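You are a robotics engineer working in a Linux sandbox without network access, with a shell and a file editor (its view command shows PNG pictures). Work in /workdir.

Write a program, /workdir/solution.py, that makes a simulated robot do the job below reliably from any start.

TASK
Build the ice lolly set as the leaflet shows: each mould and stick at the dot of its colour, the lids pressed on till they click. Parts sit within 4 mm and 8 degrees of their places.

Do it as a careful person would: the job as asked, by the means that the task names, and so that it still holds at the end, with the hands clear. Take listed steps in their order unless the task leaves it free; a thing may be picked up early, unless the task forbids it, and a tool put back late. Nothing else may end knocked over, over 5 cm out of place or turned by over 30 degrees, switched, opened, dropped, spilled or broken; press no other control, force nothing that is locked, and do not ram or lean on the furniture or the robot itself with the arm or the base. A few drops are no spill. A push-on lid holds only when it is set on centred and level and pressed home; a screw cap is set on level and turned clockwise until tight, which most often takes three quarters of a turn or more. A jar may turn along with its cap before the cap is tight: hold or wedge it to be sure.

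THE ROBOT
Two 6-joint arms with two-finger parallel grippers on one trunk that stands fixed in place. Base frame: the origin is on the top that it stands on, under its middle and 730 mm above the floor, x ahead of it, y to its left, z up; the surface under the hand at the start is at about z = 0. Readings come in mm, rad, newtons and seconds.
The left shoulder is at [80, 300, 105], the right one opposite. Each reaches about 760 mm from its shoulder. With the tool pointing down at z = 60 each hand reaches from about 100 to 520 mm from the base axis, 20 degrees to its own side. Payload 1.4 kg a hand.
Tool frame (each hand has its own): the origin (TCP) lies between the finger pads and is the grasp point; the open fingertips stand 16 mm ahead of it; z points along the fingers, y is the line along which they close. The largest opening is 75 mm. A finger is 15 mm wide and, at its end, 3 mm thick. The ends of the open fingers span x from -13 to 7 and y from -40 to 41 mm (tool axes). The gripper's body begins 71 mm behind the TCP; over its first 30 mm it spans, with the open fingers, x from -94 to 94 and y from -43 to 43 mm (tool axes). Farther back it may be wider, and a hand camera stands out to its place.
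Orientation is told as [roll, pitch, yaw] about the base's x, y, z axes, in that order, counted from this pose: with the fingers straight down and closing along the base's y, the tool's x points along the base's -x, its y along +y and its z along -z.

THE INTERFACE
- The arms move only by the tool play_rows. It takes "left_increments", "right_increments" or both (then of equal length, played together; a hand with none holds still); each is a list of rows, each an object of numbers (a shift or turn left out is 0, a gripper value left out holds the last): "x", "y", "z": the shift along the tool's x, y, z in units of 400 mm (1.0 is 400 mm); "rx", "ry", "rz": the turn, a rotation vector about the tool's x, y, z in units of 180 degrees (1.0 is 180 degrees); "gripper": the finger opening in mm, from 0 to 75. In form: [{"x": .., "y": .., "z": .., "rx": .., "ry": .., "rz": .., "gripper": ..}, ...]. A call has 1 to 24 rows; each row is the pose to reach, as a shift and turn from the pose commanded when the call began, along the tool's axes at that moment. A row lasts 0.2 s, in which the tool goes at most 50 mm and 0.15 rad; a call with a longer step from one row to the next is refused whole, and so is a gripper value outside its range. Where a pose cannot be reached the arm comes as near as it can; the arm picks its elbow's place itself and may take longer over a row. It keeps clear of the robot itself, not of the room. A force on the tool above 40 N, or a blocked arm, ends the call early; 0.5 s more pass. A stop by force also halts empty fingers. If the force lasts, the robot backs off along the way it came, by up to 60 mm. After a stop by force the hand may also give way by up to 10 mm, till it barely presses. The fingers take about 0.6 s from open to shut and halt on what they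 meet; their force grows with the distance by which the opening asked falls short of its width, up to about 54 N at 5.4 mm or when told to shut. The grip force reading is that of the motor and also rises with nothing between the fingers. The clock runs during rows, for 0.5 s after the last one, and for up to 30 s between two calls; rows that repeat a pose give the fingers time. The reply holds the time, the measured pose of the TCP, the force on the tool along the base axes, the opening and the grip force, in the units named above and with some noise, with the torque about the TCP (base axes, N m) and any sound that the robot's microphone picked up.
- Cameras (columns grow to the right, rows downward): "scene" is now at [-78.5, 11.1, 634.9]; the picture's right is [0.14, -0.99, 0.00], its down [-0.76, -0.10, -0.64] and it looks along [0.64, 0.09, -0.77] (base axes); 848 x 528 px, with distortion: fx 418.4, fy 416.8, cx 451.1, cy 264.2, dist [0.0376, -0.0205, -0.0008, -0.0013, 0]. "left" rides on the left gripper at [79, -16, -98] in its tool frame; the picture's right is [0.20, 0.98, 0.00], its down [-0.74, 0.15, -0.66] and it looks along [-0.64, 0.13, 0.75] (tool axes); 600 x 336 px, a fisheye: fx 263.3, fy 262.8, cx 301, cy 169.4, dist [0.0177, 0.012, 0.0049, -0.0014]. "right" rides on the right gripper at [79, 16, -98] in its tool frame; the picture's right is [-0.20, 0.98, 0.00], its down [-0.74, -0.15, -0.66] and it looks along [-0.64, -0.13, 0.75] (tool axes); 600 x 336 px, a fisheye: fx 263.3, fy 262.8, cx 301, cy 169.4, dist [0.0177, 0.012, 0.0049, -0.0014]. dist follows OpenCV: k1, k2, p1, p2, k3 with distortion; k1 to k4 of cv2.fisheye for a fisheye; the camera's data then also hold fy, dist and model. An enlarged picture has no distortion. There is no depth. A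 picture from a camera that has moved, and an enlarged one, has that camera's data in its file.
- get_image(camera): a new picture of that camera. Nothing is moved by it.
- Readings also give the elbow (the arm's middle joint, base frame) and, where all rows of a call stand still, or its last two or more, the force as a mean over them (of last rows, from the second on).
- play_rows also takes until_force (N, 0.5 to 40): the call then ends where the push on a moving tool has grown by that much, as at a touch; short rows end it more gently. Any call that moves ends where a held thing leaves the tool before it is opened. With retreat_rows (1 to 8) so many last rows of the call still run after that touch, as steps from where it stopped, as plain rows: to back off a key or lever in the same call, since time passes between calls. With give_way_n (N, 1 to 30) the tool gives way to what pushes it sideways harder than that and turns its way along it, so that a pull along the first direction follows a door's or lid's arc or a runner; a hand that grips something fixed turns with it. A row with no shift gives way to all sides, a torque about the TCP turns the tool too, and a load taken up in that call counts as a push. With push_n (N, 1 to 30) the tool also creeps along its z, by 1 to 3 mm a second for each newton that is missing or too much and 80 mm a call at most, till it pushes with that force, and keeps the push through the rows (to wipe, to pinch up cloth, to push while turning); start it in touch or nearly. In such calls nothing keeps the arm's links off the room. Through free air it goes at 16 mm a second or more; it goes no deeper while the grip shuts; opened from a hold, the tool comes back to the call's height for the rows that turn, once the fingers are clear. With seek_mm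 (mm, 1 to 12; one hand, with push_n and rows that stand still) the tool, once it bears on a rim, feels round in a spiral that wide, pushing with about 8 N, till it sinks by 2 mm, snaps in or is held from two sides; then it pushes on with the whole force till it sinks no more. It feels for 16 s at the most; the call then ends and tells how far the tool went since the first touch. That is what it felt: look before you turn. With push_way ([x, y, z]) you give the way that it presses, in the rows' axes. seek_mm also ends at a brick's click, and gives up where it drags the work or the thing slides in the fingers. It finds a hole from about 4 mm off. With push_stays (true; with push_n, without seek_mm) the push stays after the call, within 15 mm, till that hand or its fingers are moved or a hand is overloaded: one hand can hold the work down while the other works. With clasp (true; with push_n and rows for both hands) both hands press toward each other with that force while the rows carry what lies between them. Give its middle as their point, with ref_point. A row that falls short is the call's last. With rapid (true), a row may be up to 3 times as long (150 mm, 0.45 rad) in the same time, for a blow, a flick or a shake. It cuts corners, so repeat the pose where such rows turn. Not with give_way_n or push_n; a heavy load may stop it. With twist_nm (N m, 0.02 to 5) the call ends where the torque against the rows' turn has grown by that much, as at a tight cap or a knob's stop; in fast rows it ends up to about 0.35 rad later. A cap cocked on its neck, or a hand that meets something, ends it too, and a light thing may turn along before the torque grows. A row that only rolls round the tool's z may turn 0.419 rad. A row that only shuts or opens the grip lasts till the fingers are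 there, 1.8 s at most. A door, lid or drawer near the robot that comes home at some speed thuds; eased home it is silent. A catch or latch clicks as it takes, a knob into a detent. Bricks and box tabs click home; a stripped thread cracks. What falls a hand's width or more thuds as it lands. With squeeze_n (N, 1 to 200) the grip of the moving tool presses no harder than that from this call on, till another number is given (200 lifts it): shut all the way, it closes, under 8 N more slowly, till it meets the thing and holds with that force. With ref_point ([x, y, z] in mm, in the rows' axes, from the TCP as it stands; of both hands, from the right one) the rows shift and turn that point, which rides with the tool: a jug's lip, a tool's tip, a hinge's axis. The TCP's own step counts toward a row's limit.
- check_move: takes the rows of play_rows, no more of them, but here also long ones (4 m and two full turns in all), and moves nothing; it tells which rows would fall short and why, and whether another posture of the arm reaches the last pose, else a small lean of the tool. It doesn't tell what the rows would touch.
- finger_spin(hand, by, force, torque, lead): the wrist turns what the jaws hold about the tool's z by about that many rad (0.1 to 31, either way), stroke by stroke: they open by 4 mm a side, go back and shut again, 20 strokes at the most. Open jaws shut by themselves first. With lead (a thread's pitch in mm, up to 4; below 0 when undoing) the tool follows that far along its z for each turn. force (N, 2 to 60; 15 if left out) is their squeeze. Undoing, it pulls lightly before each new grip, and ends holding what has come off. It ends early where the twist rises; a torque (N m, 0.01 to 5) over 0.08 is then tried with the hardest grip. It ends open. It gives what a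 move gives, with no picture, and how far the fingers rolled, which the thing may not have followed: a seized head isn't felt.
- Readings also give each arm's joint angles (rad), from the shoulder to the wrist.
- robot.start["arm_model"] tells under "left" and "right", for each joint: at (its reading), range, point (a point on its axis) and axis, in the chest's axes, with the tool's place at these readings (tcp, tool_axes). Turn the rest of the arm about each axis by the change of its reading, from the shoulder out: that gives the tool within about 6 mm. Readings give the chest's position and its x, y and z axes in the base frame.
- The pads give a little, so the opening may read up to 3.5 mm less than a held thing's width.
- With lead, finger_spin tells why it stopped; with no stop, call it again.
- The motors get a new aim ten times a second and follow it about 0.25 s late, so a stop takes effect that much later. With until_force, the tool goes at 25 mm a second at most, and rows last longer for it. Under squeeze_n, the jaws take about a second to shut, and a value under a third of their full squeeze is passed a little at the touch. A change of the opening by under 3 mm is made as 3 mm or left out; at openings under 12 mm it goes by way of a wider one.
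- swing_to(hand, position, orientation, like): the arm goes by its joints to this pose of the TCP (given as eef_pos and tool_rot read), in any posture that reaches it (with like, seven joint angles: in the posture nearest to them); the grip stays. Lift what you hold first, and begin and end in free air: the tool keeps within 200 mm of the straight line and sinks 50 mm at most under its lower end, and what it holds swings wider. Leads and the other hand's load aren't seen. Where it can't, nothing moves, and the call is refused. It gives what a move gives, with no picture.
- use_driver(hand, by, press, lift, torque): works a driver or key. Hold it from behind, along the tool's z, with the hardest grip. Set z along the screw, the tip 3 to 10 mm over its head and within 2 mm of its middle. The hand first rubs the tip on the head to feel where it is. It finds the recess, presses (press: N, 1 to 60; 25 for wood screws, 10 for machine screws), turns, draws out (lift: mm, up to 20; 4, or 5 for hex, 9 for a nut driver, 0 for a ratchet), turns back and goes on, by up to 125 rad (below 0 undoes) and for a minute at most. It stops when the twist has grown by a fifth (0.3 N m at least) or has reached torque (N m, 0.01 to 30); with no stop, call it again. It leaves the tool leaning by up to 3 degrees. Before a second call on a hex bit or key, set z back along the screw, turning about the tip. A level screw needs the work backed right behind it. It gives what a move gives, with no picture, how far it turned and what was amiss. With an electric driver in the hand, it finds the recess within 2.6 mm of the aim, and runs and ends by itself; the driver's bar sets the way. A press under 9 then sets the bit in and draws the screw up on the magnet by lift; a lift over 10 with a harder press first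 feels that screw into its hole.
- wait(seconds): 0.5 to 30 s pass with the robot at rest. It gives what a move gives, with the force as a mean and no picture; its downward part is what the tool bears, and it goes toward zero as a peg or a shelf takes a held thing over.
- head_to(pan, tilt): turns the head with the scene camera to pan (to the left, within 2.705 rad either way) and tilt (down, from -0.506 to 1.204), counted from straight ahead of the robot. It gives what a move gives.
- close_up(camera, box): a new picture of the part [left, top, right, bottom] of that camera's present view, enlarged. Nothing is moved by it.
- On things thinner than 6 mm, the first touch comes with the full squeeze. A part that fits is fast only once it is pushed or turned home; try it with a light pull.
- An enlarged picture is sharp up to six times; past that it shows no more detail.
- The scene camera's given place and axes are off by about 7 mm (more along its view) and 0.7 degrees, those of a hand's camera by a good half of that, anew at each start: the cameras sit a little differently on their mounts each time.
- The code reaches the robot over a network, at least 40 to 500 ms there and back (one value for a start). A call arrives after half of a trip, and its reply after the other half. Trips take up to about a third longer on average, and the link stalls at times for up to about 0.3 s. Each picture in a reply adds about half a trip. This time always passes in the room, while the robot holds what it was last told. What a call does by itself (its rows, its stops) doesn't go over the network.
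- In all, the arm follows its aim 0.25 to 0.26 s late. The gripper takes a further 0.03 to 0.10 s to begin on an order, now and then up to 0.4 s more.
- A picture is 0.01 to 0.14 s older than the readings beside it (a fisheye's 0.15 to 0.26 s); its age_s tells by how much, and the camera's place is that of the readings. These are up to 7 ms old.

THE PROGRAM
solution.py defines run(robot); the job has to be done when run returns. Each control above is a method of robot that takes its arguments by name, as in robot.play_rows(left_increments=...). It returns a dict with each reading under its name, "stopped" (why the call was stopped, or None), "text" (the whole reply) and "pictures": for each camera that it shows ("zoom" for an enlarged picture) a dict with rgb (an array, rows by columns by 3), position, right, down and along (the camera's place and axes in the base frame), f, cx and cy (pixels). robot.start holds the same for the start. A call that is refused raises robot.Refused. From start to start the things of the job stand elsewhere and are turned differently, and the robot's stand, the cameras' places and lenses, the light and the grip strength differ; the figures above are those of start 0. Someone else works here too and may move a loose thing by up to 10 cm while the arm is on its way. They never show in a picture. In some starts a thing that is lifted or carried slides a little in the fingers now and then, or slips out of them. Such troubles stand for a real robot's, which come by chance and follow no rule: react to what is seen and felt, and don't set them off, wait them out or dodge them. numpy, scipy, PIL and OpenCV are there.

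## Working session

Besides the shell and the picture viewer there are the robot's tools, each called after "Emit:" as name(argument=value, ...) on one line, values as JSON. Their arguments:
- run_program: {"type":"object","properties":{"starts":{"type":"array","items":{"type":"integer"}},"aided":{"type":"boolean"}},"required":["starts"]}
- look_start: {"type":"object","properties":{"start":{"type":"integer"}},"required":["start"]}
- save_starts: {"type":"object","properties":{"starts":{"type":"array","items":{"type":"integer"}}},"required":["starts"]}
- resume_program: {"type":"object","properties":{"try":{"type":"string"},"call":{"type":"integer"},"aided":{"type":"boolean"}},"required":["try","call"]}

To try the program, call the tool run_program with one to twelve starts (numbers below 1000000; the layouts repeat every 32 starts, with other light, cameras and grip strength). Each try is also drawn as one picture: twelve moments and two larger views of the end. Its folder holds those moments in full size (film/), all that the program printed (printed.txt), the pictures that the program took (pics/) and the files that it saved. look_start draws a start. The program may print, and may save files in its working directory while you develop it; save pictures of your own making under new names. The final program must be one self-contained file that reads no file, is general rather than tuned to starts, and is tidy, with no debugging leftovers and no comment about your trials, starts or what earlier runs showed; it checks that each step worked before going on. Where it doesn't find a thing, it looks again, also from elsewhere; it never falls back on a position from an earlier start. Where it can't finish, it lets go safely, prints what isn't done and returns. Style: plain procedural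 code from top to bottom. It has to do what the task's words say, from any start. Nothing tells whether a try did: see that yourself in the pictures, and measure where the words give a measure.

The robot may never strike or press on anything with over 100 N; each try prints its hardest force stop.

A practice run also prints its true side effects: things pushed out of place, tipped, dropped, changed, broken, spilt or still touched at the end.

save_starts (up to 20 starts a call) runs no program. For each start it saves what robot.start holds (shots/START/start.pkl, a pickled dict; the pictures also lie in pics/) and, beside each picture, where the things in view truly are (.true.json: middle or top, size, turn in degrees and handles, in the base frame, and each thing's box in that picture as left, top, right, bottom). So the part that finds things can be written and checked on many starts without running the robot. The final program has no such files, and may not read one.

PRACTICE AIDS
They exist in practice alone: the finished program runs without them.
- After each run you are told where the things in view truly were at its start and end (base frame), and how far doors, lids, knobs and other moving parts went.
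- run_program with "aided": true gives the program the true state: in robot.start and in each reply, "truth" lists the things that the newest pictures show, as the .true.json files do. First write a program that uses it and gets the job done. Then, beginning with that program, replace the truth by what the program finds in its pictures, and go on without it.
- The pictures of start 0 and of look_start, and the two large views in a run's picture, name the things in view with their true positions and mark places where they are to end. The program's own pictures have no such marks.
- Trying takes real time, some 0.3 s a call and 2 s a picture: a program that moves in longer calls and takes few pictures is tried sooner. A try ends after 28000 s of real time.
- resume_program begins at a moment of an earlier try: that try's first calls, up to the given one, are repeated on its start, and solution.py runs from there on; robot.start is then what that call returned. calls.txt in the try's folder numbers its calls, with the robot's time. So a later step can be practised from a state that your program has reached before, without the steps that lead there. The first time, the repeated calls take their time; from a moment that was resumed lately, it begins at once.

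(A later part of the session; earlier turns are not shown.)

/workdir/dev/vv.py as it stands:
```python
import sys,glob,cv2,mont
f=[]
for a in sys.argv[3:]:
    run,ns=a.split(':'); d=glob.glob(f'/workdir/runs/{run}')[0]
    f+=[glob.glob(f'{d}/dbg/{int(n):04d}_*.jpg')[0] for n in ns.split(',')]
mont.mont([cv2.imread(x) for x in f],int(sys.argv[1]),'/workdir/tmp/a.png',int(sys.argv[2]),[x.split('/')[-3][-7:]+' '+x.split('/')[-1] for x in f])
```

```bash
cd /workdir; ls runs/065_start202/dbg | head -50; python3 dev/vv.py 2 900 065_start202:201,246; sed -n 130,246p runs/065_start202/log.txt | grep -v route | cut -c1-200 | head -120
```

```text
0098.pkl
0098_come_to.jpg
0105.pkl
0105_see_held.jpg
0110.pkl
0110_aim.jpg
0115.pkl
0115_aim.jpg
0127.pkl
0127_place.jpg
0133.pkl
0133_come_to.jpg
0142.pkl
0142_see_held.jpg
0147.pkl
0147_aim.jpg
0154.pkl
0154_aim.jpg
0162.pkl
0162_place.jpg
0168.pkl
0168_come_to.jpg
0176.pkl
0176_see_held.jpg
0181.pkl
0181_aim.jpg
0186.pkl
0186_aim.jpg
0201.pkl
0201_place.jpg
0209.pkl
0209_come_to.jpg
0218.pkl
0218_see_held.jpg
0223.pkl
0223_aim.jpg
0229.pkl
0229_aim.jpg
0246.pkl
0246_place.jpg
0254.pkl
0254_come_to.jpg
0260.pkl
0260_see_held.jpg
0268.pkl
0268_aim.jpg
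0275.pkl
0275_aim.jpg
0290.pkl
0290_place.jpg
[207 293s 329r]     settle (3, 2) x 1 z 106.8 left [ 0.5 -1.4 -2. ] 0.4deg F [0.1 0.4 1.8]
[209 293s 331r]   look come_to hand [-2.1  0.6  2.9 -0.5  0.2 -0.2] | [0.3 0.1 0.2 0.1 0.1 0.1] | deck 0.96/2077
[210 295s 332r]     settle (1.5, 3) x 1 z 94.0 left [-0.  -1.3 -1.8] 0.2deg F [1.8 3.6 1.8]
[214 299s 333r]     settle (1.1, 4) x 4 z 70.0 left [ 0.1 -1.3  0.3] 0.1deg F [ 0.1  1.  -0.8]
[215 300s 334r]     fingers 0 45 -> 16.1 39.8
[218 302s 338r]   look see_held hand [-0.5  0.5  0.2 -0.2  0.  -0. ] | [ 0.5  0.2 -1.  -0.1 -0.1  0.1] | deck 0.97/2081
[221 304s 342r]   stand [-0.3  1.9  0.   0.  -0.  -0. ] 0.47
[223 304s 345r]   look aim hand [-1.4  0.6 -0.3 -0.6  0.1 -0.2] | [ 0.3  0.  -0.3  0.1  0.2  0.1] [ 0.3 -1.4  0.   0.  -0.   0. ] | deck 0.97/2039 base 0.50/2086 frame 0.95/198 frame 0.77/162
[225 308s 346r]     settle (2, 2) x 2 z 96.7 left [0.6 1.2 1. ] 0.4deg F [-2.2 -2.1 -2. ]
[227 310s 347r]     settle (1.2, 3) x 2 z 87.7 left [ 0.3 -0.2 -0.4] 0.3deg F [-2.8 -4.2 -2.2]
[229 310s 350r]   look aim hand [-0.  -0.2  0.6 -0.2  0.1 -0.1] | [-0.1  0.   0.1 -0.  -0.2  0. ] [-0.2 -0.7  0.   0.  -0.  -0. ] | deck 0.98/2009 base 0.57/2044 frame 0.93/213 frame 0.83/152
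[233 314s 352r]     settle (0.6, 7) x 4 z 84.8 left [0.1 0.4 0.2] 0.1deg F [ 2.9  3.1 -0.2]
[234 315s 353r]     settle (1.2, 2) x 1 z 67.3 left [ 0.3  0.4 -2.1] 0.2deg F [-0.5  0.2  1.6]
[236 317s 355r]     settle (1.2, 2) x 2 z 63.3 left [ 0.7  1.3 -3. ] 0.2deg F [-1.1 -0.6  1.9]
[238 319s 356r]     press 4 moved [-0.2 -1.  -0.3] high -17.7 clicks 0
[240 322s 359r]     press 8 moved [-0.1  0.2 -0. ] high -17.8 clicks 0
[242 326s 361r]     press 13 moved [-0.5  0.1 -0.7] high -18.5 clicks 0
[243 327s 362r]     fingers 25.6 -> 26.0 0.2
[246 329s 365r]   look place hand [-0.4 -0.8  1.1 -0.1 -0.  -0.2] | [-1.  -0.5  2.5 -0.7  0.2 -0.1] | deck 0.97/2080 frame 0.76/151 frame 0.52/114
[246 329s 365r] FAILED blue deck [378.3  -6.8  67.6] yaw -83.5 tilt 0.7 m 0.97/2080 off [-0.1 -0.4  2.5]
[246 329s 365r] PRINT Trying again: the blue deck is not in its place
[250 336s 370r] PLAN blue deck [378.3  -6.8  67.6] yaw -83.5 tilt 0.7 m 0.97/2080 x 0 right cost 1.1 skew 0 tilt 26 ['17 [ 0.  -3.4  5.4] [ 0.   0.4 -0.9]'] 
[252 342s 373r]     settle (3, 2) x 1 z 107.0 left [ 0.1 -1.5 -2.2] 0.3deg F [1.6 1.1 1.8]
[254 342s 375r]   look come_to hand [-1.8  0.7  1.9 -0.5  0.2 -0.1] | [ 0.2 -0.1  0.3  0.1  0.   0.1] | deck 0.98/2080
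[255 344s 375r]     settle (1.5, 3) x 1 z 94.4 left [-0.7 -0.6 -1.4] 0.2deg F [1.8 2.4 1.3]
[256 346s 376r]     settle (1.1, 4) x 1 z 70.4 left [-0.3 -0.2 -0.1] 0.1deg F [ 0.  -0.1  2.4]
[257 347s 377r]     fingers 0 45 -> 16.1 39.0
[260 349s 381r]   look see_held hand [-0.6  0.3  0.2 -0.3  0.1 -0.1] | [ 0.4  0.1  0.  -0.2 -0.1  0.2] | deck 0.95/2080
[263 351s 385r]   stand [-0.1  2.   0.   0.  -0.   0. ] 0.52
[266 352s 388r]   stand [-0.  0.  0.  0. -0.  0.] 0.51
[268 352s 390r]   look aim hand [-1.1  0.7 -0.6 -0.6 -0.1 -0.1] | [ 0.3  0.  -0.5  0.2  0.3  0.1] [ 0.3 -1.5  0.   0.  -0.   0. ] | deck 0.96/2012 base 0.64/2158 frame 0.89/225 frame 0.95/207
[270 356s 392r]     settle (2, 2) x 2 z 98.3 left [1.  0.2 1.6] 0.2deg F [ 0.9  1.4 -0.6]
[273 359s 394r]     settle (1.2, 3) x 3 z 89.3 left [-0.  -0.2  0. ] 0.1deg F [-1.2 -3.  -1.7]
[275 359s 397r]   look aim hand [-0.8  0.3 -0.3 -0.1  0.1  0. ] | [ 0.  -0.   0.  -0.1  0.  -0.1] [-0.  -0.4  0.   0.  -0.  -0. ] | deck 0.97/1959 base 0.63/2149 frame 0.95/208 frame 0.79/166
[282 366s 401r]     settle (0.6, 7) x 7 z 86.3 left [-0.1  0.7 -0. ] 0.1deg F [-0.2 -0.3 -0.7]
[284 368s 402r]     settle (1.2, 2) x 2 z 68.8 left [0.4 1.2 0.3] 0.4deg F [2.3 1.9 0.3]
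[286 370s 404r]     settle (1.2, 2) x 2 z 64.8 left [ 0.6  1.6 -2.5] 0.2deg F [1.3 3.1 6.1]
[287 371s 405r]     fingers 25.6 -> 26.0 0.2
[290 373s 409r]   look place hand [-0.5 -0.7  1.7  0.1  0.1 -0.2] | [-0.6 -0.3  2.8 -0.7  0.2 -0.3] | deck 0.98/2158 frame 0.62/159 frame 0.60/120
[290 373s 409r] FAILED blue deck [378.7  -6.7  67.8] yaw -83.6 tilt 0.7 m 0.98/2158 off [-0.3 -0.2  2.8]
[290 373s 409r] PRINT Trying again: the blue deck is not in its place
[294 380s 415r] PLAN blue deck [378.7  -6.7  67.8] yaw -83.6 tilt 0.7 m 0.98/2158 x 0 right cost 1.2 skew 0 tilt 39 ['17 [ 0.  -3.1  3.7] [ 0.   0.6 -0.8]'] 
[296 386s 417r]     settle (3, 2) x 1 z 105.5 left [ 0.2 -0.9  0.2] 0.4deg F [0.3 3.5 1.9]
[298 386s 419r]   look come_to hand [-2.1  1.1  2.1 -0.6  0.1 -0. ] | [ 0.4 -0.1  0.2  0.1  0.1  0.1] | deck 0.95/1961
[299 388s 420r]     settle (1.5, 3) x 1 z 92.8 left [-0.1 -0.   1. ] 0.5deg F [-0.2  0.5  1.3]
[303 392s 421r]     settle (1.1, 4) x 4 z 68.8 left [0.5 0.6 0.2] 0.1deg F [0.  2.  0.4]
[304 394s 422r]     fingers 0 45 -> 16.1 39.2
[307 396s 426r]   look see_held hand [-0.3 -0.3  0.1 -0.2  0.1 -0.2] | [ 0.7  0.2 -0.5 -0.1 -0.1  0. ] | deck 0.90/1808
[310 397s 430r]   stand [-0.3  1.9  0.   0.  -0.   0. ] 0.53
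[312 397s 433r]   look aim hand [-1.1  0.8 -1.  -0.5  0.3 -0. ] | [ 0.   0.1 -0.2  0.1  0.2 -0. ] [ 0.4 -1.5  0.   0.  -0.   0. ] | deck 0.93/1769 base 0.68/2256 frame 0.93/330 frame 0.88/278
[313 400s 434r]     settle (2, 2) x 1 z 97.5 left [0.1 1.2 1.6] 0.7deg F [2.3 2.9 1.8]
[315 402s 435r]     settle (1.2, 3) x 2 z 88.5 left [ 0.1  0.8 -0.3] 0.2deg F [-0.8 -1.2 -0.3]
[317 402s 437r]   look aim hand [ 0.1 -0.3  0.3 -0.  -0.2 -0. ] | [-0.  -0.1  0.  -0.  -0.  -0. ] [-0.3 -0.6  0.   0.  -0.   0. ] | deck 0.94/1659 base 0.61/2224 frame 0.96/267 frame 0.90/220
[324 409s 442r]     settle (0.6, 7) x 7 z 85.5 left [0.4 0.4 0.6] 0.1deg F [-1.1 -1.8 -1.3]
[326 411s 443r]     settle (1.2, 2) x 2 z 68.0 left [ 0.3 -0.9 -2.7] 0.2deg F [-1.1  0.2  1.3]
[327 412s 444r]     settle (1.2, 2) x 1 z 64.0 left [-0.1 -0.2 -2.2] 0.3deg F [0.  2.3 3.2]
[328 414s 444r]     fingers 25.6 -> 26.0 0.0
[331 415s 446r]   look place hand [-0.7  0.2  2.  -0.3  0.1 -0. ] | [-0.7  0.5  2.8 -0.6  0.2 -0.1] | deck 0.93/2012 frame 0.80/184 frame 0.73/148
[331 415s 446r] FAILED blue deck [378.1  -5.8  67.8] yaw -83.4 tilt 0.7 m 0.93/2012 off [-1.1 -0.3  2.8]
[331 415s 446r] PRINT Trying again: the blue deck is not in its place
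[335 422s 451r] PLAN blue deck [378.1  -5.8  67.8] yaw -83.4 tilt 0.7 m 0.93/2012 x 0 left cost 1.3 skew 0 tilt 23 ['56 [-3.6  0.   6.6] [ 0.4  0.  -0.9]'] 
[337 429s 452r]     settle (3, 2) x 1 z 108.3 left [-0.7 -0.5  2.9] 0.5deg F [ 4.9 -3.7  1.4]
[339 429s 454r]   look come_to hand [-3.   1.3  1.5 -0.3  0.  -0.4] | [ 0.4 -0.1  0.2  0.1  0.1  0.1] | deck 0.99/2586
[340 431s 454r]     settle (1.5, 3) x 1 z 95.6 left [-0.5  1.1 -0.8] 0.3deg F [1.  0.4 2.6]
[341 432s 455r]     settle (1.1, 4) x 1 z 71.6 left [0.3 0.3 0.5] 0.3deg F [0.1 0.5 0.6]
[342 433s 455r]     fingers 0 45 -> 55.6 41.3
[345 435s 458r]   look see_held hand [-1.5  1.   1.3 -0.3 -0.1 -0.1] | [-0.3  1.2  0.9  0.2  0.1  0. ] | deck 0.97/2315
[348 437s 460r]   stand [-0.   2.1  0.   0.  -0.  -0. ] 0.53
[351 439s 463r]   stand [ 0.  0.  0.  0. -0.  0.] 0.53
[353 439s 465r]   look aim hand [-2.7  1.6 -0.1 -0.6 -0.  -0.6] | [ 0.  -0.   0.   0.2  0.1 -0. ] [ 0.2 -1.1  0.   0.  -0.  -0. ] | deck 0.98/2294 base 0.62/1237 frame 0.95/55 frame 0.77/79
[355 442s 466r]     settle (2, 2) x 2 z 100.6 left [ 1.2 -0.9  0.6] 0.4deg F [ 3.4 -2.1 -0.2]
[358 445s 468r]     settle (1.2, 3) x 3 z 91.6 left [ 0.8 -1.5  0.9] 0.3deg F [-0.9  1.6 -1.6]
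[360 445s 471r]   look aim hand [-1.2  0.9 -0.2  0.  -0.2 -0. ] | [ 0.   0.  -0.  -0.1  0.  -0. ] [-0.1 -0.4  0.   0.  -0.  -0. ] | deck 0.98/2211 base 0.66/1623 frame 1.00/55 frame 0.88/60
[367 452s 476r]     settle (0.6, 7) x 7 z 88.6 left [-0.4  0.3 -1. ] 0.2deg F [-0.9  0.3 -1.1]
[369 454s 478r]     settle (1.2, 2) x 2 z 71.1 left [-0.1  0.2  0.2] 0.2deg F [ 2.  -0.8  0.2]
[371 456s 479r]     settle (1.2, 2) x 2 z 67.1 left [ 0.1  0.8 -2.9] 0.1deg F [ 2.3 -1.3  2.7]
[373 458s 482r]     press 4 moved [-0.1  0.1 -0.3] high -17.8 clicks 0
[375 462s 484r]     press 8 moved [-0.2  0.2 -0.4] high -18.2 clicks 0
[376 463s 485r]     fingers 65.0 -> 65.7 0.2
[379 465s 488r]   look place hand [-0.9  0.8  2.  -0.2 -0.1  0.1] | [-1.2  0.2  2.9 -0.7  0.2 -0.2] | deck 0.99/2693 frame 1.00/22 frame 0.39/64
[379 465s 488r] FAILED blue deck [378.   -6.2  68. ] yaw -83.5 tilt 0.8 m 0.99/2693 off [-0.8 -1.   2.9]
[379 465s 488r] PRINT Trying again: the blue deck is not in its place
[383 472s 495r] PLAN blue deck [378.   -6.2  68. ] yaw -83.5 tilt 0.8 m 0.99/2693 x 0 right cost 1.2 skew 0 tilt 15 ['17 [ 0.  -4.5 11.7] [ 0.   0.3 -1. ]'] 
[385 478s 497r]     settle (3, 2) x 1 z 113.7 left [ 0.  -1.  -1.8] 0.2deg F [3.  2.5 0.7]
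[387 478s 499r]   look come_to hand [-2.2  0.4  2.4 -0.5  0.2 -0.3] | [0.4 0.1 0.1 0.3 0.  0.2] | deck 0.97/2094
[388 480s 500r]     settle (1.5, 3) x 1 z 100.8 left [-0.4 -0.4  0.6] 0.2deg F [5.3 6.9 2.8]
[389 482s 501r]     settle (1.1, 4) x 1 z 76.8 left [ 0.1  0.2 -0.5] 0.2deg F [-1.9 -1.8 -0.3]
[390 483s 501r]     fingers 0 45 -> 16.0 39.3
[393 485s 505r]   look see_held hand [-0.3  0.2  0.6 -0.3 -0.1 -0.1] | [ 0.8  0.1  0.3 -0.1  0.2  0.3] | deck 0.98/2146
[396 487s 509r]   stand [-0.2  1.6  0.   0.  -0.   0. ] 0.50
[398 487s 512r]   look aim hand [-1.8  0.7  0.  -0.5 -0.2 -0.2] | [ 0.   0.1 -0.2  0.1  0.5  0. ] [ 0.3 -1.2  0.   0.  -0.  -0. ] | deck 0.97/2080 base 0.55/1834 frame 0.96/194 frame 0.79/132
[399 490s 512r]     settle (2, 2) x 1 z 106.2 left [-0.2  0.2  1.4] 0.3deg F [2.3 3.4 1.7]
[400 490s 513r]     settle (1.2, 3) x 1 z 97.2 left [-0.4  0.  -1.1] 0.3deg F [4.6 4.5 1.8]
[402 490s 517r]   look aim hand [-0.5 -0.2 -0.6  0.2 -0.4  0. ] | [ 0.2 -0.1 -0.1 -0.   0.3 -0.1] [-0.1 -0.4  0.   0.  -0.   0. ] | deck 0.96/2047 base 0.52/1763 frame 0.89/176 frame 0.93/135
[403 492s 517r]     settle (0.6, 7) x 1 z 94.2 left [-0.6 -0.   0. ] 0.1deg F [1.1 2.5 0.9]
[405 494s 519r]     settle (1.2, 2) x 2 z 76.7 left [0.9 1.9 1. ] 0.4deg F [-3.2 -3.8 -2.9]
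[407 496s 520r]     settle (1.2, 2) x 2 z 72.7 left [ 0.6  1.9 -2.3] 0.3deg F [-3.  -1.9  2.3]
[408 497s 521r]     fingers 25.6 -> 26.0 0.0
[411 499s 524r]   look place hand [ 0.2  0.1  1.5 -0.2  0.3 -0. ] | [-0.1 -0.4  1.8 -0.5  0.2 -0.2] | deck 0.97/2121 frame 0.76/136 frame 0.69/115
[411 499s 524r] PLACED blue deck [379.4  -6.5  66.9] yaw -83.6 tilt 0.5 m 0.97/2121 off [-0.3  0.2  1.8]
[413 499s 527r] PLAN purple mould [205.  409.2  37.5] yaw 25.9 tilt 0.0 m 0.99/178 x 60 left cost 3.2 skew 0 tilt 22 ['22 [ 0.  -2.1 78.5] [ 0.   0.4 -0.9]'] 
```

View /workdir/tmp/a.png

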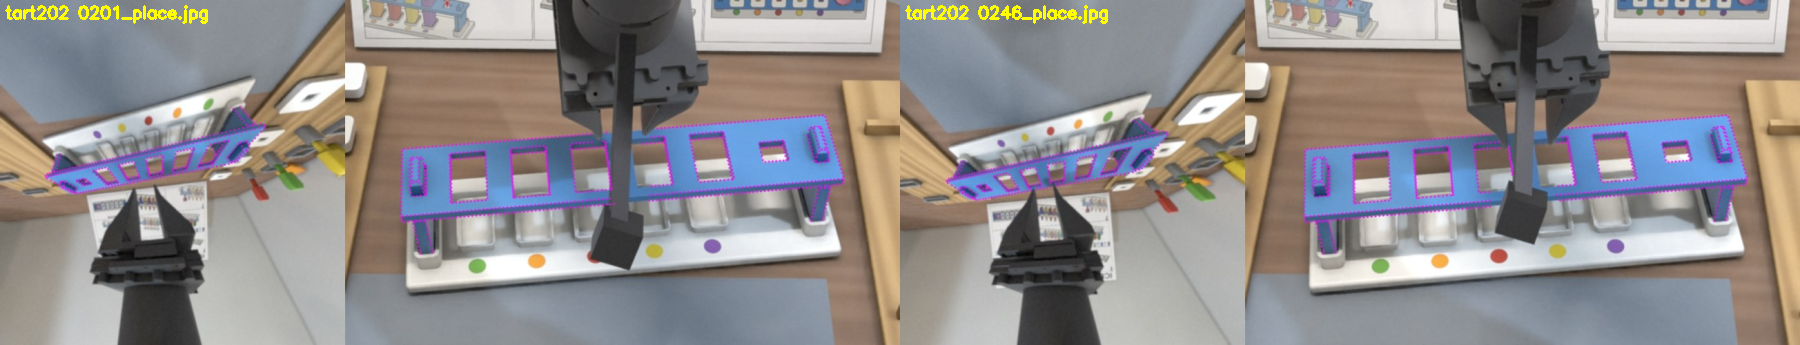

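```bash
cd /workdir; grep -h "PLACED blue deck\|FAILED blue deck" runs/06[45]*/log.txt runs/05[269]*/log.txt | cut -c1-150 | awk '{print $NF}' | tr -d ']' | sort -n | tr '\n' ' '; echo; cat src/p5*.py
```

```text
-0.4 -0.4 -0.4 -0.3 -0.3 -0.3 -0.3 -0.3 -0.3 -0.2 -0.2 -0.1 -0.1 -0.1 -0.1 -0.1             0.1 0.1 0.1 0.1 0.1 0.1 0.1 0.1 0.1 0.1 0.1 0.1 0.1 0.2 0.2 0.2 0.2 0.2 0.2 0.2 0.2 0.3 0.3 0.3 0.3 0.3 0.3 0.4 0.4 0.5 0.6 1.8 2.5 2.8 2.8 2.8 2.9 69.3 
# ---------------------------------------------------------------- finding things

WANTED = ({"blue": ["deck", "frame", "frame"]} | {colour: ["mould", "stick"] for colour in LOLLIES}
          | {"pink": ["filler"], "white": ["lid"] * 5})


def loose_parts(job):
    return [item for item in job.parts if item.seat is None]


def forget(job, item):
    job.parts = [other for other in job.parts if other is not item]


def everything(job):
    return job.fixtures + [job.base] + job.parts


def outlines(view, item):
    """The convex pieces of the item's silhouette."""
    lumps = [carry(inv(view.T) @ item.T, lump) for lump in item.shape.lumps]
    return [cv2.convexHull(project(view, lump).astype(np.float32))[:, 0] for lump in lumps if lump[:, 2].min() > 10]


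def painted(pieces, size, scale=1.0, corner=0):
    canvas = np.zeros(size, np.uint8)
    for piece in pieces:
        cv2.fillConvexPoly(canvas, np.int32(16 * np.clip((piece + 0.5) * scale - 0.5 - corner, -9999, 9999)), 1, shift=4)
    return canvas


def covered(view, things, size, scale=1.0):
    return painted([piece for item in things for piece in outlines(view, item)], size, scale)


def evidence(view, colour, known, place, grain=1.6):
    """A map with pixels of about grain mm: 1 where the colour shows and no known thing explains it,
    -1 where it does not show, 0 where something may hide it. Also the map's scale."""
    scale = min(1.0, 1 / (grain * pixels_per_mm(view, place)))
    image = cv2.resize(view.image, None, fx=scale, fy=scale, interpolation=cv2.INTER_AREA)
    own = likeness(image, colour)
    if colour == "white":
        window = np.ones((int(45 * scale * pixels_per_mm(view, place)) | 1,) * 2)
        own = np.clip((own - np.maximum(cv2.morphologyEx(own, cv2.MORPH_OPEN, window), 0.4)) / 0.25, 0, 1)
    hidden = covered(view, [item for item in known if item.colour] + view.robot, own.shape, scale)
    alike = [item for item in known if item.colour == colour] + view.robot * (colour == "white")
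    explained = cv2.dilate(covered(view, alike, own.shape, scale), np.ones((3, 3)))
    other = np.max([likeness(image, name) for name in COLOURS if name != colour], 0)
    against = (1 - own) * (1 - np.maximum(0.9 * hidden, 0.6 * other))
    return ((own - against) * (1 - explained)).astype(np.float32), scale


def blobs(view, mask, height, least, most=np.inf):
    """The mask's patches of a fitting area (mm2), the largest first: each as its middle and corners at this height."""
    _, _, stats, middles = cv2.connectedComponentsWithStats(mask.astype(np.uint8))
    found = []
    for (left, top, width, rows, area), middle in zip(stats[1:], middles[1:]):
        if area >= 4:
            points = at_height(view, np.vstack([middle, (left, top) + np.mgrid[:2, :2].reshape(2, 4).T * (width, rows)]), height)
            found.append((area / pixels_per_mm(view, points[0]) ** 2, points))
    return [points for area, points in sorted(found, key=lambda pair: -pair[0]) if least < area < most]


def dots_in(view):
    """The colours and places of small patches that have white all round them."""
    spots = [(colour, points[0]) for colour in LOLLIES
             for points in blobs(view, likeness(view.image, colour, pale=True) > 0.42, PLATE, 8, 260)]
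    return [(colour, place) for colour, place in spots
            if likeness(colours_at(view, pixels(view, circle(PLATE, 19, place))[None]), "white", pale=True).mean() > 0.75]


def row_of_dots(view):
    """The colours and places of five dots in an even row, or None."""
    spots = dots_in(view)
    places = np.array([place for _, place in spots]).reshape(-1, 3)
    rows = []
    for first, last in zip(*np.nonzero(np.abs(norm(places[:, None] - places, axis=2) - 160) < 35)):
        gaps = norm(np.linspace(places[first], places[last], 5)[:, None] - places, axis=2)
        colours = [spots[k][0] for k in gaps.argmin(1)]
        if len(set(colours)) == 5 and gaps.min(1).max() < 5:
            rows.append((gaps.min(1).max(), colours, places[gaps.argmin(1)]))
    return min(rows, key=lambda row: row[0])[1:] if rows else None


def base_under(places):
    """The pose of the base whose dots, from the first seat to the last, lie at these places."""
    T = pose(places.mean(0), Z * heading(places[-1] - places[0]))
    return T @ pose((-np.mean(SEATS), -DOT_ROW, -PLATE))


def dots_on(base, colours):
    return [thing("dot", colour, base.T @ pose((x, DOT_ROW, PLATE + 0.1))) for colour, x in zip(colours, SEATS)]


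def base_by_dots(job, view):
    """The pose of the base by three or more of its dots, or None."""
    spots = [(job.dots.index(colour), place) for colour, place in dots_in(view)]
    trials = []
    for a, first in spots:
        for b, last in spots:
            if b - a >= 2 and abs(norm(last - first) / (SEATS[b] - SEATS[a]) - 1) < 0.25:
                row = first + np.outer(np.arange(5) - a, last - first) / (b - a)
                found = {k for k, place in spots if norm(row[k] - place) < 4}
                distance, angle = gap_between(base_under(row), job.base.T)
                if len(found) >= 3 and distance < 150 and angle < 1:
                    trials.append((len(found) - distance / 100, base_under(row)))
    return max(trials, key=lambda trial: trial[0])[1] if trials else None


def find_base(job):
    """Finds the base and the order of its dots; as it lies level on the table, it puts the scene camera right."""
    wide = wide_view(job, "scene")
    found = row_of_dots(wide)
    if found is None:
        return False
    view = close_view(job, "scene", carry(base_under(found[1]), square(0, 345, 170, (-20, DOT_ROW))))
    told, trials = view.T, []
    for way in (1, -1):
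        base, view.T = thing("base", "white", base_under(found[1][::way])), told
        marks = dots_on(base, found[0][::way])
        fit([view], [base] + marks, [freedom([base] + marks, base.T, spread(20, 0.01, 0.002, 3)),
                                     freedom([view], told, spread(5, 6, 0.5, 0.5))], [], (3, 2, 1.5, 1, 0.7, 0.4, 0.3))
        trials.append((base.support, found[0][::way], base, view.T))
    _, job.dots, job.base, job.scene_T = max(trials, key=lambda trial: trial[0])
    job.scene_mount = job.scene_mount @ inv(told) @ job.scene_T
    return job.base.match > 0.4


def find_room(job, view):
    """The walls and the leaflet, from the line along which the table's wood ends."""
    hue, saturation, _ = np.moveaxis(cv2.cvtColor(view.image, cv2.COLOR_RGB2HSV), -1, 0)
    wood = ((np.abs(hue - 25) < 22) & (saturation > 0.24)).astype(np.uint8)
    wood = cv2.morphologyEx(wood, cv2.MORPH_OPEN, np.ones((9, 5)))
    columns = np.flatnonzero(wood.any(0))
    rows = wood.argmax(0)[columns]
    free = covered(view, view.robot, wood.shape)[rows, columns] == 0
    feet = at_height(view, np.c_[columns, rows - 0.5][free], 0)
    feet = rest = feet[norm(feet, axis=1) < 1100]
    ways = spin(Z, np.arange(-120, 120, 0.25) * DEG)[:, :3, 0]
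    while len(rest) > 40:
        votes = np.array([np.bincount((np.clip(rest @ way, 0, 1200) / 3).astype(int), minlength=401) for way in ways])
        votes = (votes[:, 1:] + votes[:, :-1])[:, 100:]
        k, step = np.unravel_index(votes.argmax(), votes.shape)
        if votes.max() < 30:
            break
        beyond = rest @ ways[k] - 3 * (step + 101)
        line, rest = rest[np.abs(beyond) <= 3.01], rest[np.abs(beyond) > 12]
        T = pose(line.mean(0), Z * heading(ways[k]))
        if (carry(inv(T), feet)[:, 0] > 60).sum() < 25:
            job.room.append(thing("wall", T=T))
        else:
            middle = np.percentile(carry(inv(T), line)[:, 1], (3, 97)).mean()
            leaflet = thing("leaflet", "white", T @ pose(Y * middle, Y * 30 * DEG))
            fit([view], [leaflet], [freedom([leaflet], T, (2, 30, 1, 0.003, 0.1, 0.01))], [], (4, 2), (25, 15, 8))
            if leaflet.match > 0.3:
                job.fixtures.append(leaflet)


def bring_down(view, item, level):
    """Slides the item along the camera's line of sight till it stands at this level."""
    ray = unit(middle_of(item) - view.T[:3, 3])
    item.T = pose(ray * (level - corners_of(item)[:, 2].min()) / min(ray[2], -0.3)) @ item.T


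def level_under(job, item):
    """The height of the table, or of the tray, under the item."""
    for tray in job.fixtures:
        off = carry(inv(tray.T), middle_of(item)) - tray.shape.middle
        if tray.kind.endswith("tray") and (np.abs(off) < tray.shape.half)[:2].all():
            return tray.T[2, 3] if tray.kind.startswith(item.kind) else TRAY
    return 0


def lean_of(item):
    """The turn that would bring the item to the nearest of the ways in which it can rest."""
    ups = np.array([(rest @ same)[2, :3] for rest in KINDS[item.kind].rests for same in KINDS[item.kind].same])
    return np.cross(item.T[:3, :3] @ ups[(ups @ item.T[2, :3]).argmax()], Z)


def levelled(item):
    return nudge(pose(middle_of(item)), np.r_[0, 0, 0, lean_of(item)]) @ item.T


def put_at_rest(job, item):
    """A loose part that very nearly rests in one of its usual ways is taken to do so exactly."""
    if norm(lean_of(item)) < 7 * DEG and abs(corners_of(item)[:, 2].min() - level_under(job, item)) < 5:
        item.T = levelled(item)
        item.T = raised(item.T, level_under(job, item) - corners_of(item)[:, 2].min())


def put_on_its_level(job, view, item):
    """Sets an item that lies low on a tray if the line of sight meets one, else on the table."""
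    if corners_of(item)[:, 2].min() < 34:
        bring_down(view, item, TRAY)
        bring_down(view, item, level_under(job, item))
        put_at_rest(job, item)


def in_holder(item):
    return item.kind == "stick" and item.T[2, 2] > 0.95 and item.T[2, 3] < 3 * TRAY


def stick_trays(job):
    return [item for item in job.fixtures if item.kind == "stick tray"]


def find_stick_tray(job):
    """Finds this tray by its grey holders, which the sticks lead to, and squares the sticks to it."""
    sticks = sorted(filter(in_holder, loose_parts(job)), key=lambda stick: stick.T[0, 3])
    before = stick_trays(job)
    starts, scene = [tray.T for tray in before], [item for item in everything(job) if item.kind != "stick tray"]
    if sticks:
        first, last = middle_of(sticks[0]), middle_of(sticks[-1])
        along = last - first if len(sticks) > 1 else sticks[0].T[:3, 0] * sticks[0].T[0, 0]
        starts += list(pose((*first[:2], TRAY), Z * heading(along)) @ slide(X, HOLDER_PITCH * np.arange(len(sticks) - 3, 3)))
    if not starts:
        return
    trials = [thing("stick tray", "grey", T) for T in starts]
    view = close_view(job, "scene", np.vstack([corners_of(tray) for tray in trials]))
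    for tray in trials:
        fit([view], [tray], [freedom([tray], tray.T, spread(8, 0.01, 0.002, 4))], scene, (4, 3, 2, 1.2, 0.7, 0.4), (8, 5))
    tray = max(trials, key=lambda tray: tray.support - gap_between(tray.T, starts[0])[0])
    if plain_to_see(tray) and surely_seen(tray) or not before:
        job.fixtures = [item for item in job.fixtures if item.kind != "stick tray"] + [tray]
        for stick in sticks:
            stick.T = tray.T @ slide(X, HOLDER_PITCH * round(carry(inv(tray.T), middle_of(stick))[0] / HOLDER_PITCH))


def find_trays(job, view):
    """Puts the trays where the things on them show them to be, and these things on their level."""
    for item in job.parts:
        if in_holder(item):
            bring_down(view, item, TRAY)
        if item.kind == "deck":
            bring_down(view, item, RAILS)
            yaw = (heading(item.T[:3, 0]) + np.pi / 2) % np.pi - np.pi / 2
            job.fixtures.append(thing("deck tray", T=pose((*middle_of(item)[:2], RAILS), Z * yaw)))
    find_stick_tray(job)
    for item in job.parts:
        put_on_its_level(job, view, item)


def resting(kind, colour, rest, yaw, place):
    """A thing that rests this way on a level face, its middle above this place."""
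    item = thing(kind, colour, spin(Z, yaw) @ rest)
    item.T = pose(place - (*middle_of(item)[:2], corners_of(item)[:, 2].min())) @ item.T
    item.sunk = KINDS[kind].sunk if rest[2, 2] > 0.999 else -1
    return item


def guesses(view, colour, kinds, known, place, floor, leans):
    """Things of these kinds that might rest or lean near the place, each where its silhouette explains most."""
    weights, scale = evidence(view, colour, known, place)
    weights = np.pad(weights, 30)
    found = []
    for kind in kinds:
        for rest in [lean @ rest for lean in leans for rest in KINDS[kind].rests]:
            trials = []
            for yaw in np.linspace(0, 2 * np.pi, 96 if kind == "deck" else 24, endpoint=False):
                item = resting(kind, colour, rest, yaw, Z * floor)
                height = middle_of(item)[2]
                item.T = pose(at_height(view, pixels(view, place), height) - Z * height) @ item.T
                pieces = outlines(view, item)
                if not pieces:
                    continue
                corner = np.floor(np.vstack(pieces).min(0) * scale) - 1
                size = np.int32(np.vstack(pieces).max(0) * scale - corner)[::-1] + 2
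                if (size > weights.shape).any():
                    continue
                scores = cv2.matchTemplate(weights, np.float32(painted(pieces, size, scale, corner)), cv2.TM_CCORR)
                _, score, _, best = cv2.minMaxLoc(scores)
                moved = pixels(view, middle_of(item)) + (best - corner - 30) / scale
                item.T = pose(at_height(view, moved, height) - middle_of(item)) @ item.T
                trials.append((score, item))
            trials.sort(key=lambda trial: -trial[0])
            for score, item in trials:
                if not any(alike_poses(kind, item.T, other.T, 12, 22 * DEG) for _, other in found if other.kind == kind):
                    found.append((score, item))
    found.sort(key=lambda trial: -trial[0])
    return [item for score, item in found[:8] if score > max(0.7 * found[0][0], 25)]


def alike_poses(kind, A, B, distance, angle):
    """Whether a thing of this kind would look much the same at both poses."""
    middle, same = SHAPES[kind].middle, np.array(KINDS[kind].same)
    cosine = (np.einsum("ab,kab->k", (inv(B) @ A)[:3, :3], same[:, :3, :3]).max() - 1) / 2
    return norm(carry(A, middle) - carry(B, middle)) < distance and cosine > np.cos(angle)


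def nearest_pose(item, T):
    """Of the poses in which the item looks as at T, the one that is least turned from its own."""
    return min(T @ KINDS[item.kind].same, key=lambda other: gap_between(other, item.T)[1])


def play_of(item, shift, rise, tilt, yaw):
    return freedom([item], pose(middle_of(item)), spread(shift, rise, tilt, yaw))


def colour_share(view, item, scene):
    """How much of the item's body shows its colour, where the view shows enough of it to tell."""
    points = carry(inv(view.T), balls_of(item)[item.shape.balls[:, 2] > item.sunk, :3])
    uv = project(view, points)
    uv = uv[in_picture(view, uv) & ~behind(view, points, [other for other in scene + view.robot if other is not item])]
    return likeness(colours_at(view, uv[None]), item.colour, pale=True).mean() if len(uv) > len(points) / 2 else 0.9


def check_side(views, item, scene):
    """A lid looks much the same from both sides: turns it over where that fits clearly better."""
    if item.kind == "lid":
        other = thing("lid", "white", item.T @ pose(Z * 21, X * np.pi))
        fit(views, [other], [play_of(other, 2, 2, 4, 4)], [s for s in scene if s is not item], (2, 1.2, 0.7, 0.4, 0.3))
        if other.support > 1.1 * abs(item.support):
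            item.T, item.match, item.seen, item.support = other.T, other.match, other.seen, other.support


def surely_seen(item):
    return item.match > 0.83 or item.support > 6 * item.shape.radius


def identify(job, view, colour, kinds, place, surely=False):
    """The thing of one of these kinds that the view shows near the place, or None. Most likely it rests level."""
    known, found = everything(job), []
    leans = [spin(axis, angle * DEG) for axis in (X, Y) for angle in (-16, 16)]
    for floor, ways, tilt in [(5, [UPRIGHT], 3), (5, leans, 15), (60, [UPRIGHT], 20)][:1 if surely else 3]:
        trials = guesses(view, colour, kinds, known, place, floor, ways)
        for item in trials:
            fit([view], [item], [play_of(item, 15, 8 + tilt, tilt, 12)], known, (2, 1.2, 0.7, 0.4), (8, 5, 3))
        for best in sorted(trials, key=lambda item: -item.support)[:2]:
            level = thing(best.kind, colour, levelled(best))
            level.sunk = best.sunk
            fit([view], [level], [play_of(level, 6, 6, 1, 5)], known, (3, 2, 1.2, 0.7, 0.4))
            found += [item for item in (best, level) if (surely_seen(item) if surely else item.match > 0.65)
                      and item.seen > 1.8 * item.shape.radius and corners_of(item)[:, 2].min() > -20]
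        if not trials or any(surely_seen(item) or tilt > 10 for item in found):
            break
    return max(found, default=None, key=lambda item: item.support * colour_share(view, item, known) ** 4
               * (1.25 if norm(lean_of(item)) < 5 * DEG else 1))


def missing(job, colour):
    kinds = list(WANTED[colour])
    for item in job.parts:
        if item.colour == colour:
            kinds.remove(item.kind)
    return kinds


def forget_the_gone(job):
    """Forgets each loose part whose colour no longer shows where it lay."""
    view = wide_view(job, "scene")
    for item in loose_parts(job):
        if colour_share(view, item, everything(job)) < 0.3:
            forget(job, item)


def on_table(job, place):
    """Whether the place is within the arms' reach and this side of the walls and the leaflet."""
    solid = [item for item in job.room + job.fixtures if item.kind in ("wall", "leaflet")]
    return norm(np.abs(place[:2]) - (60, 300)) < 750 and clearance(np.r_[place, 0][None], solid) > -25


def survey(job, camera):
    """Looks for the parts that are not yet known: first for the plain ones, as these hide others."""
    wide, zooms = wide_view(job, camera), []
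    middle = at_height(wide, np.array(wide.image.shape[1::-1]) / 2, 0)
    for surely, colour in product((True, False, False), WANTED):
        tried = []
        while missing(job, colour):
            weights, _ = evidence(wide, colour, everything(job), middle, grain=0.01)
            patches = [points for points in blobs(wide, weights > 0.3, 25, 90, 30000) if on_table(job, points[0])
                       and all(norm(points[0] - place) > 10 for place in tried)]
            if not patches or len(tried) > 5:
                break
            place = patches[0][0]
            around = patches[0][1:] + 22 * unit(patches[0][1:] - place)
            view = next((zoom for zoom in zooms if in_picture(zoom, pixels(zoom, around)).all()), None)
            if view is None:
                view = close_view(job, camera, around)
                zooms.append(view)
            item = identify(job, view, colour, sorted(set(missing(job, colour))), place, surely)
            if item is None:
                tried.append(place)
            else:
                check_side([view], item, everything(job))
                put_on_its_level(job, view, item)
                job.parts.append(item)
```

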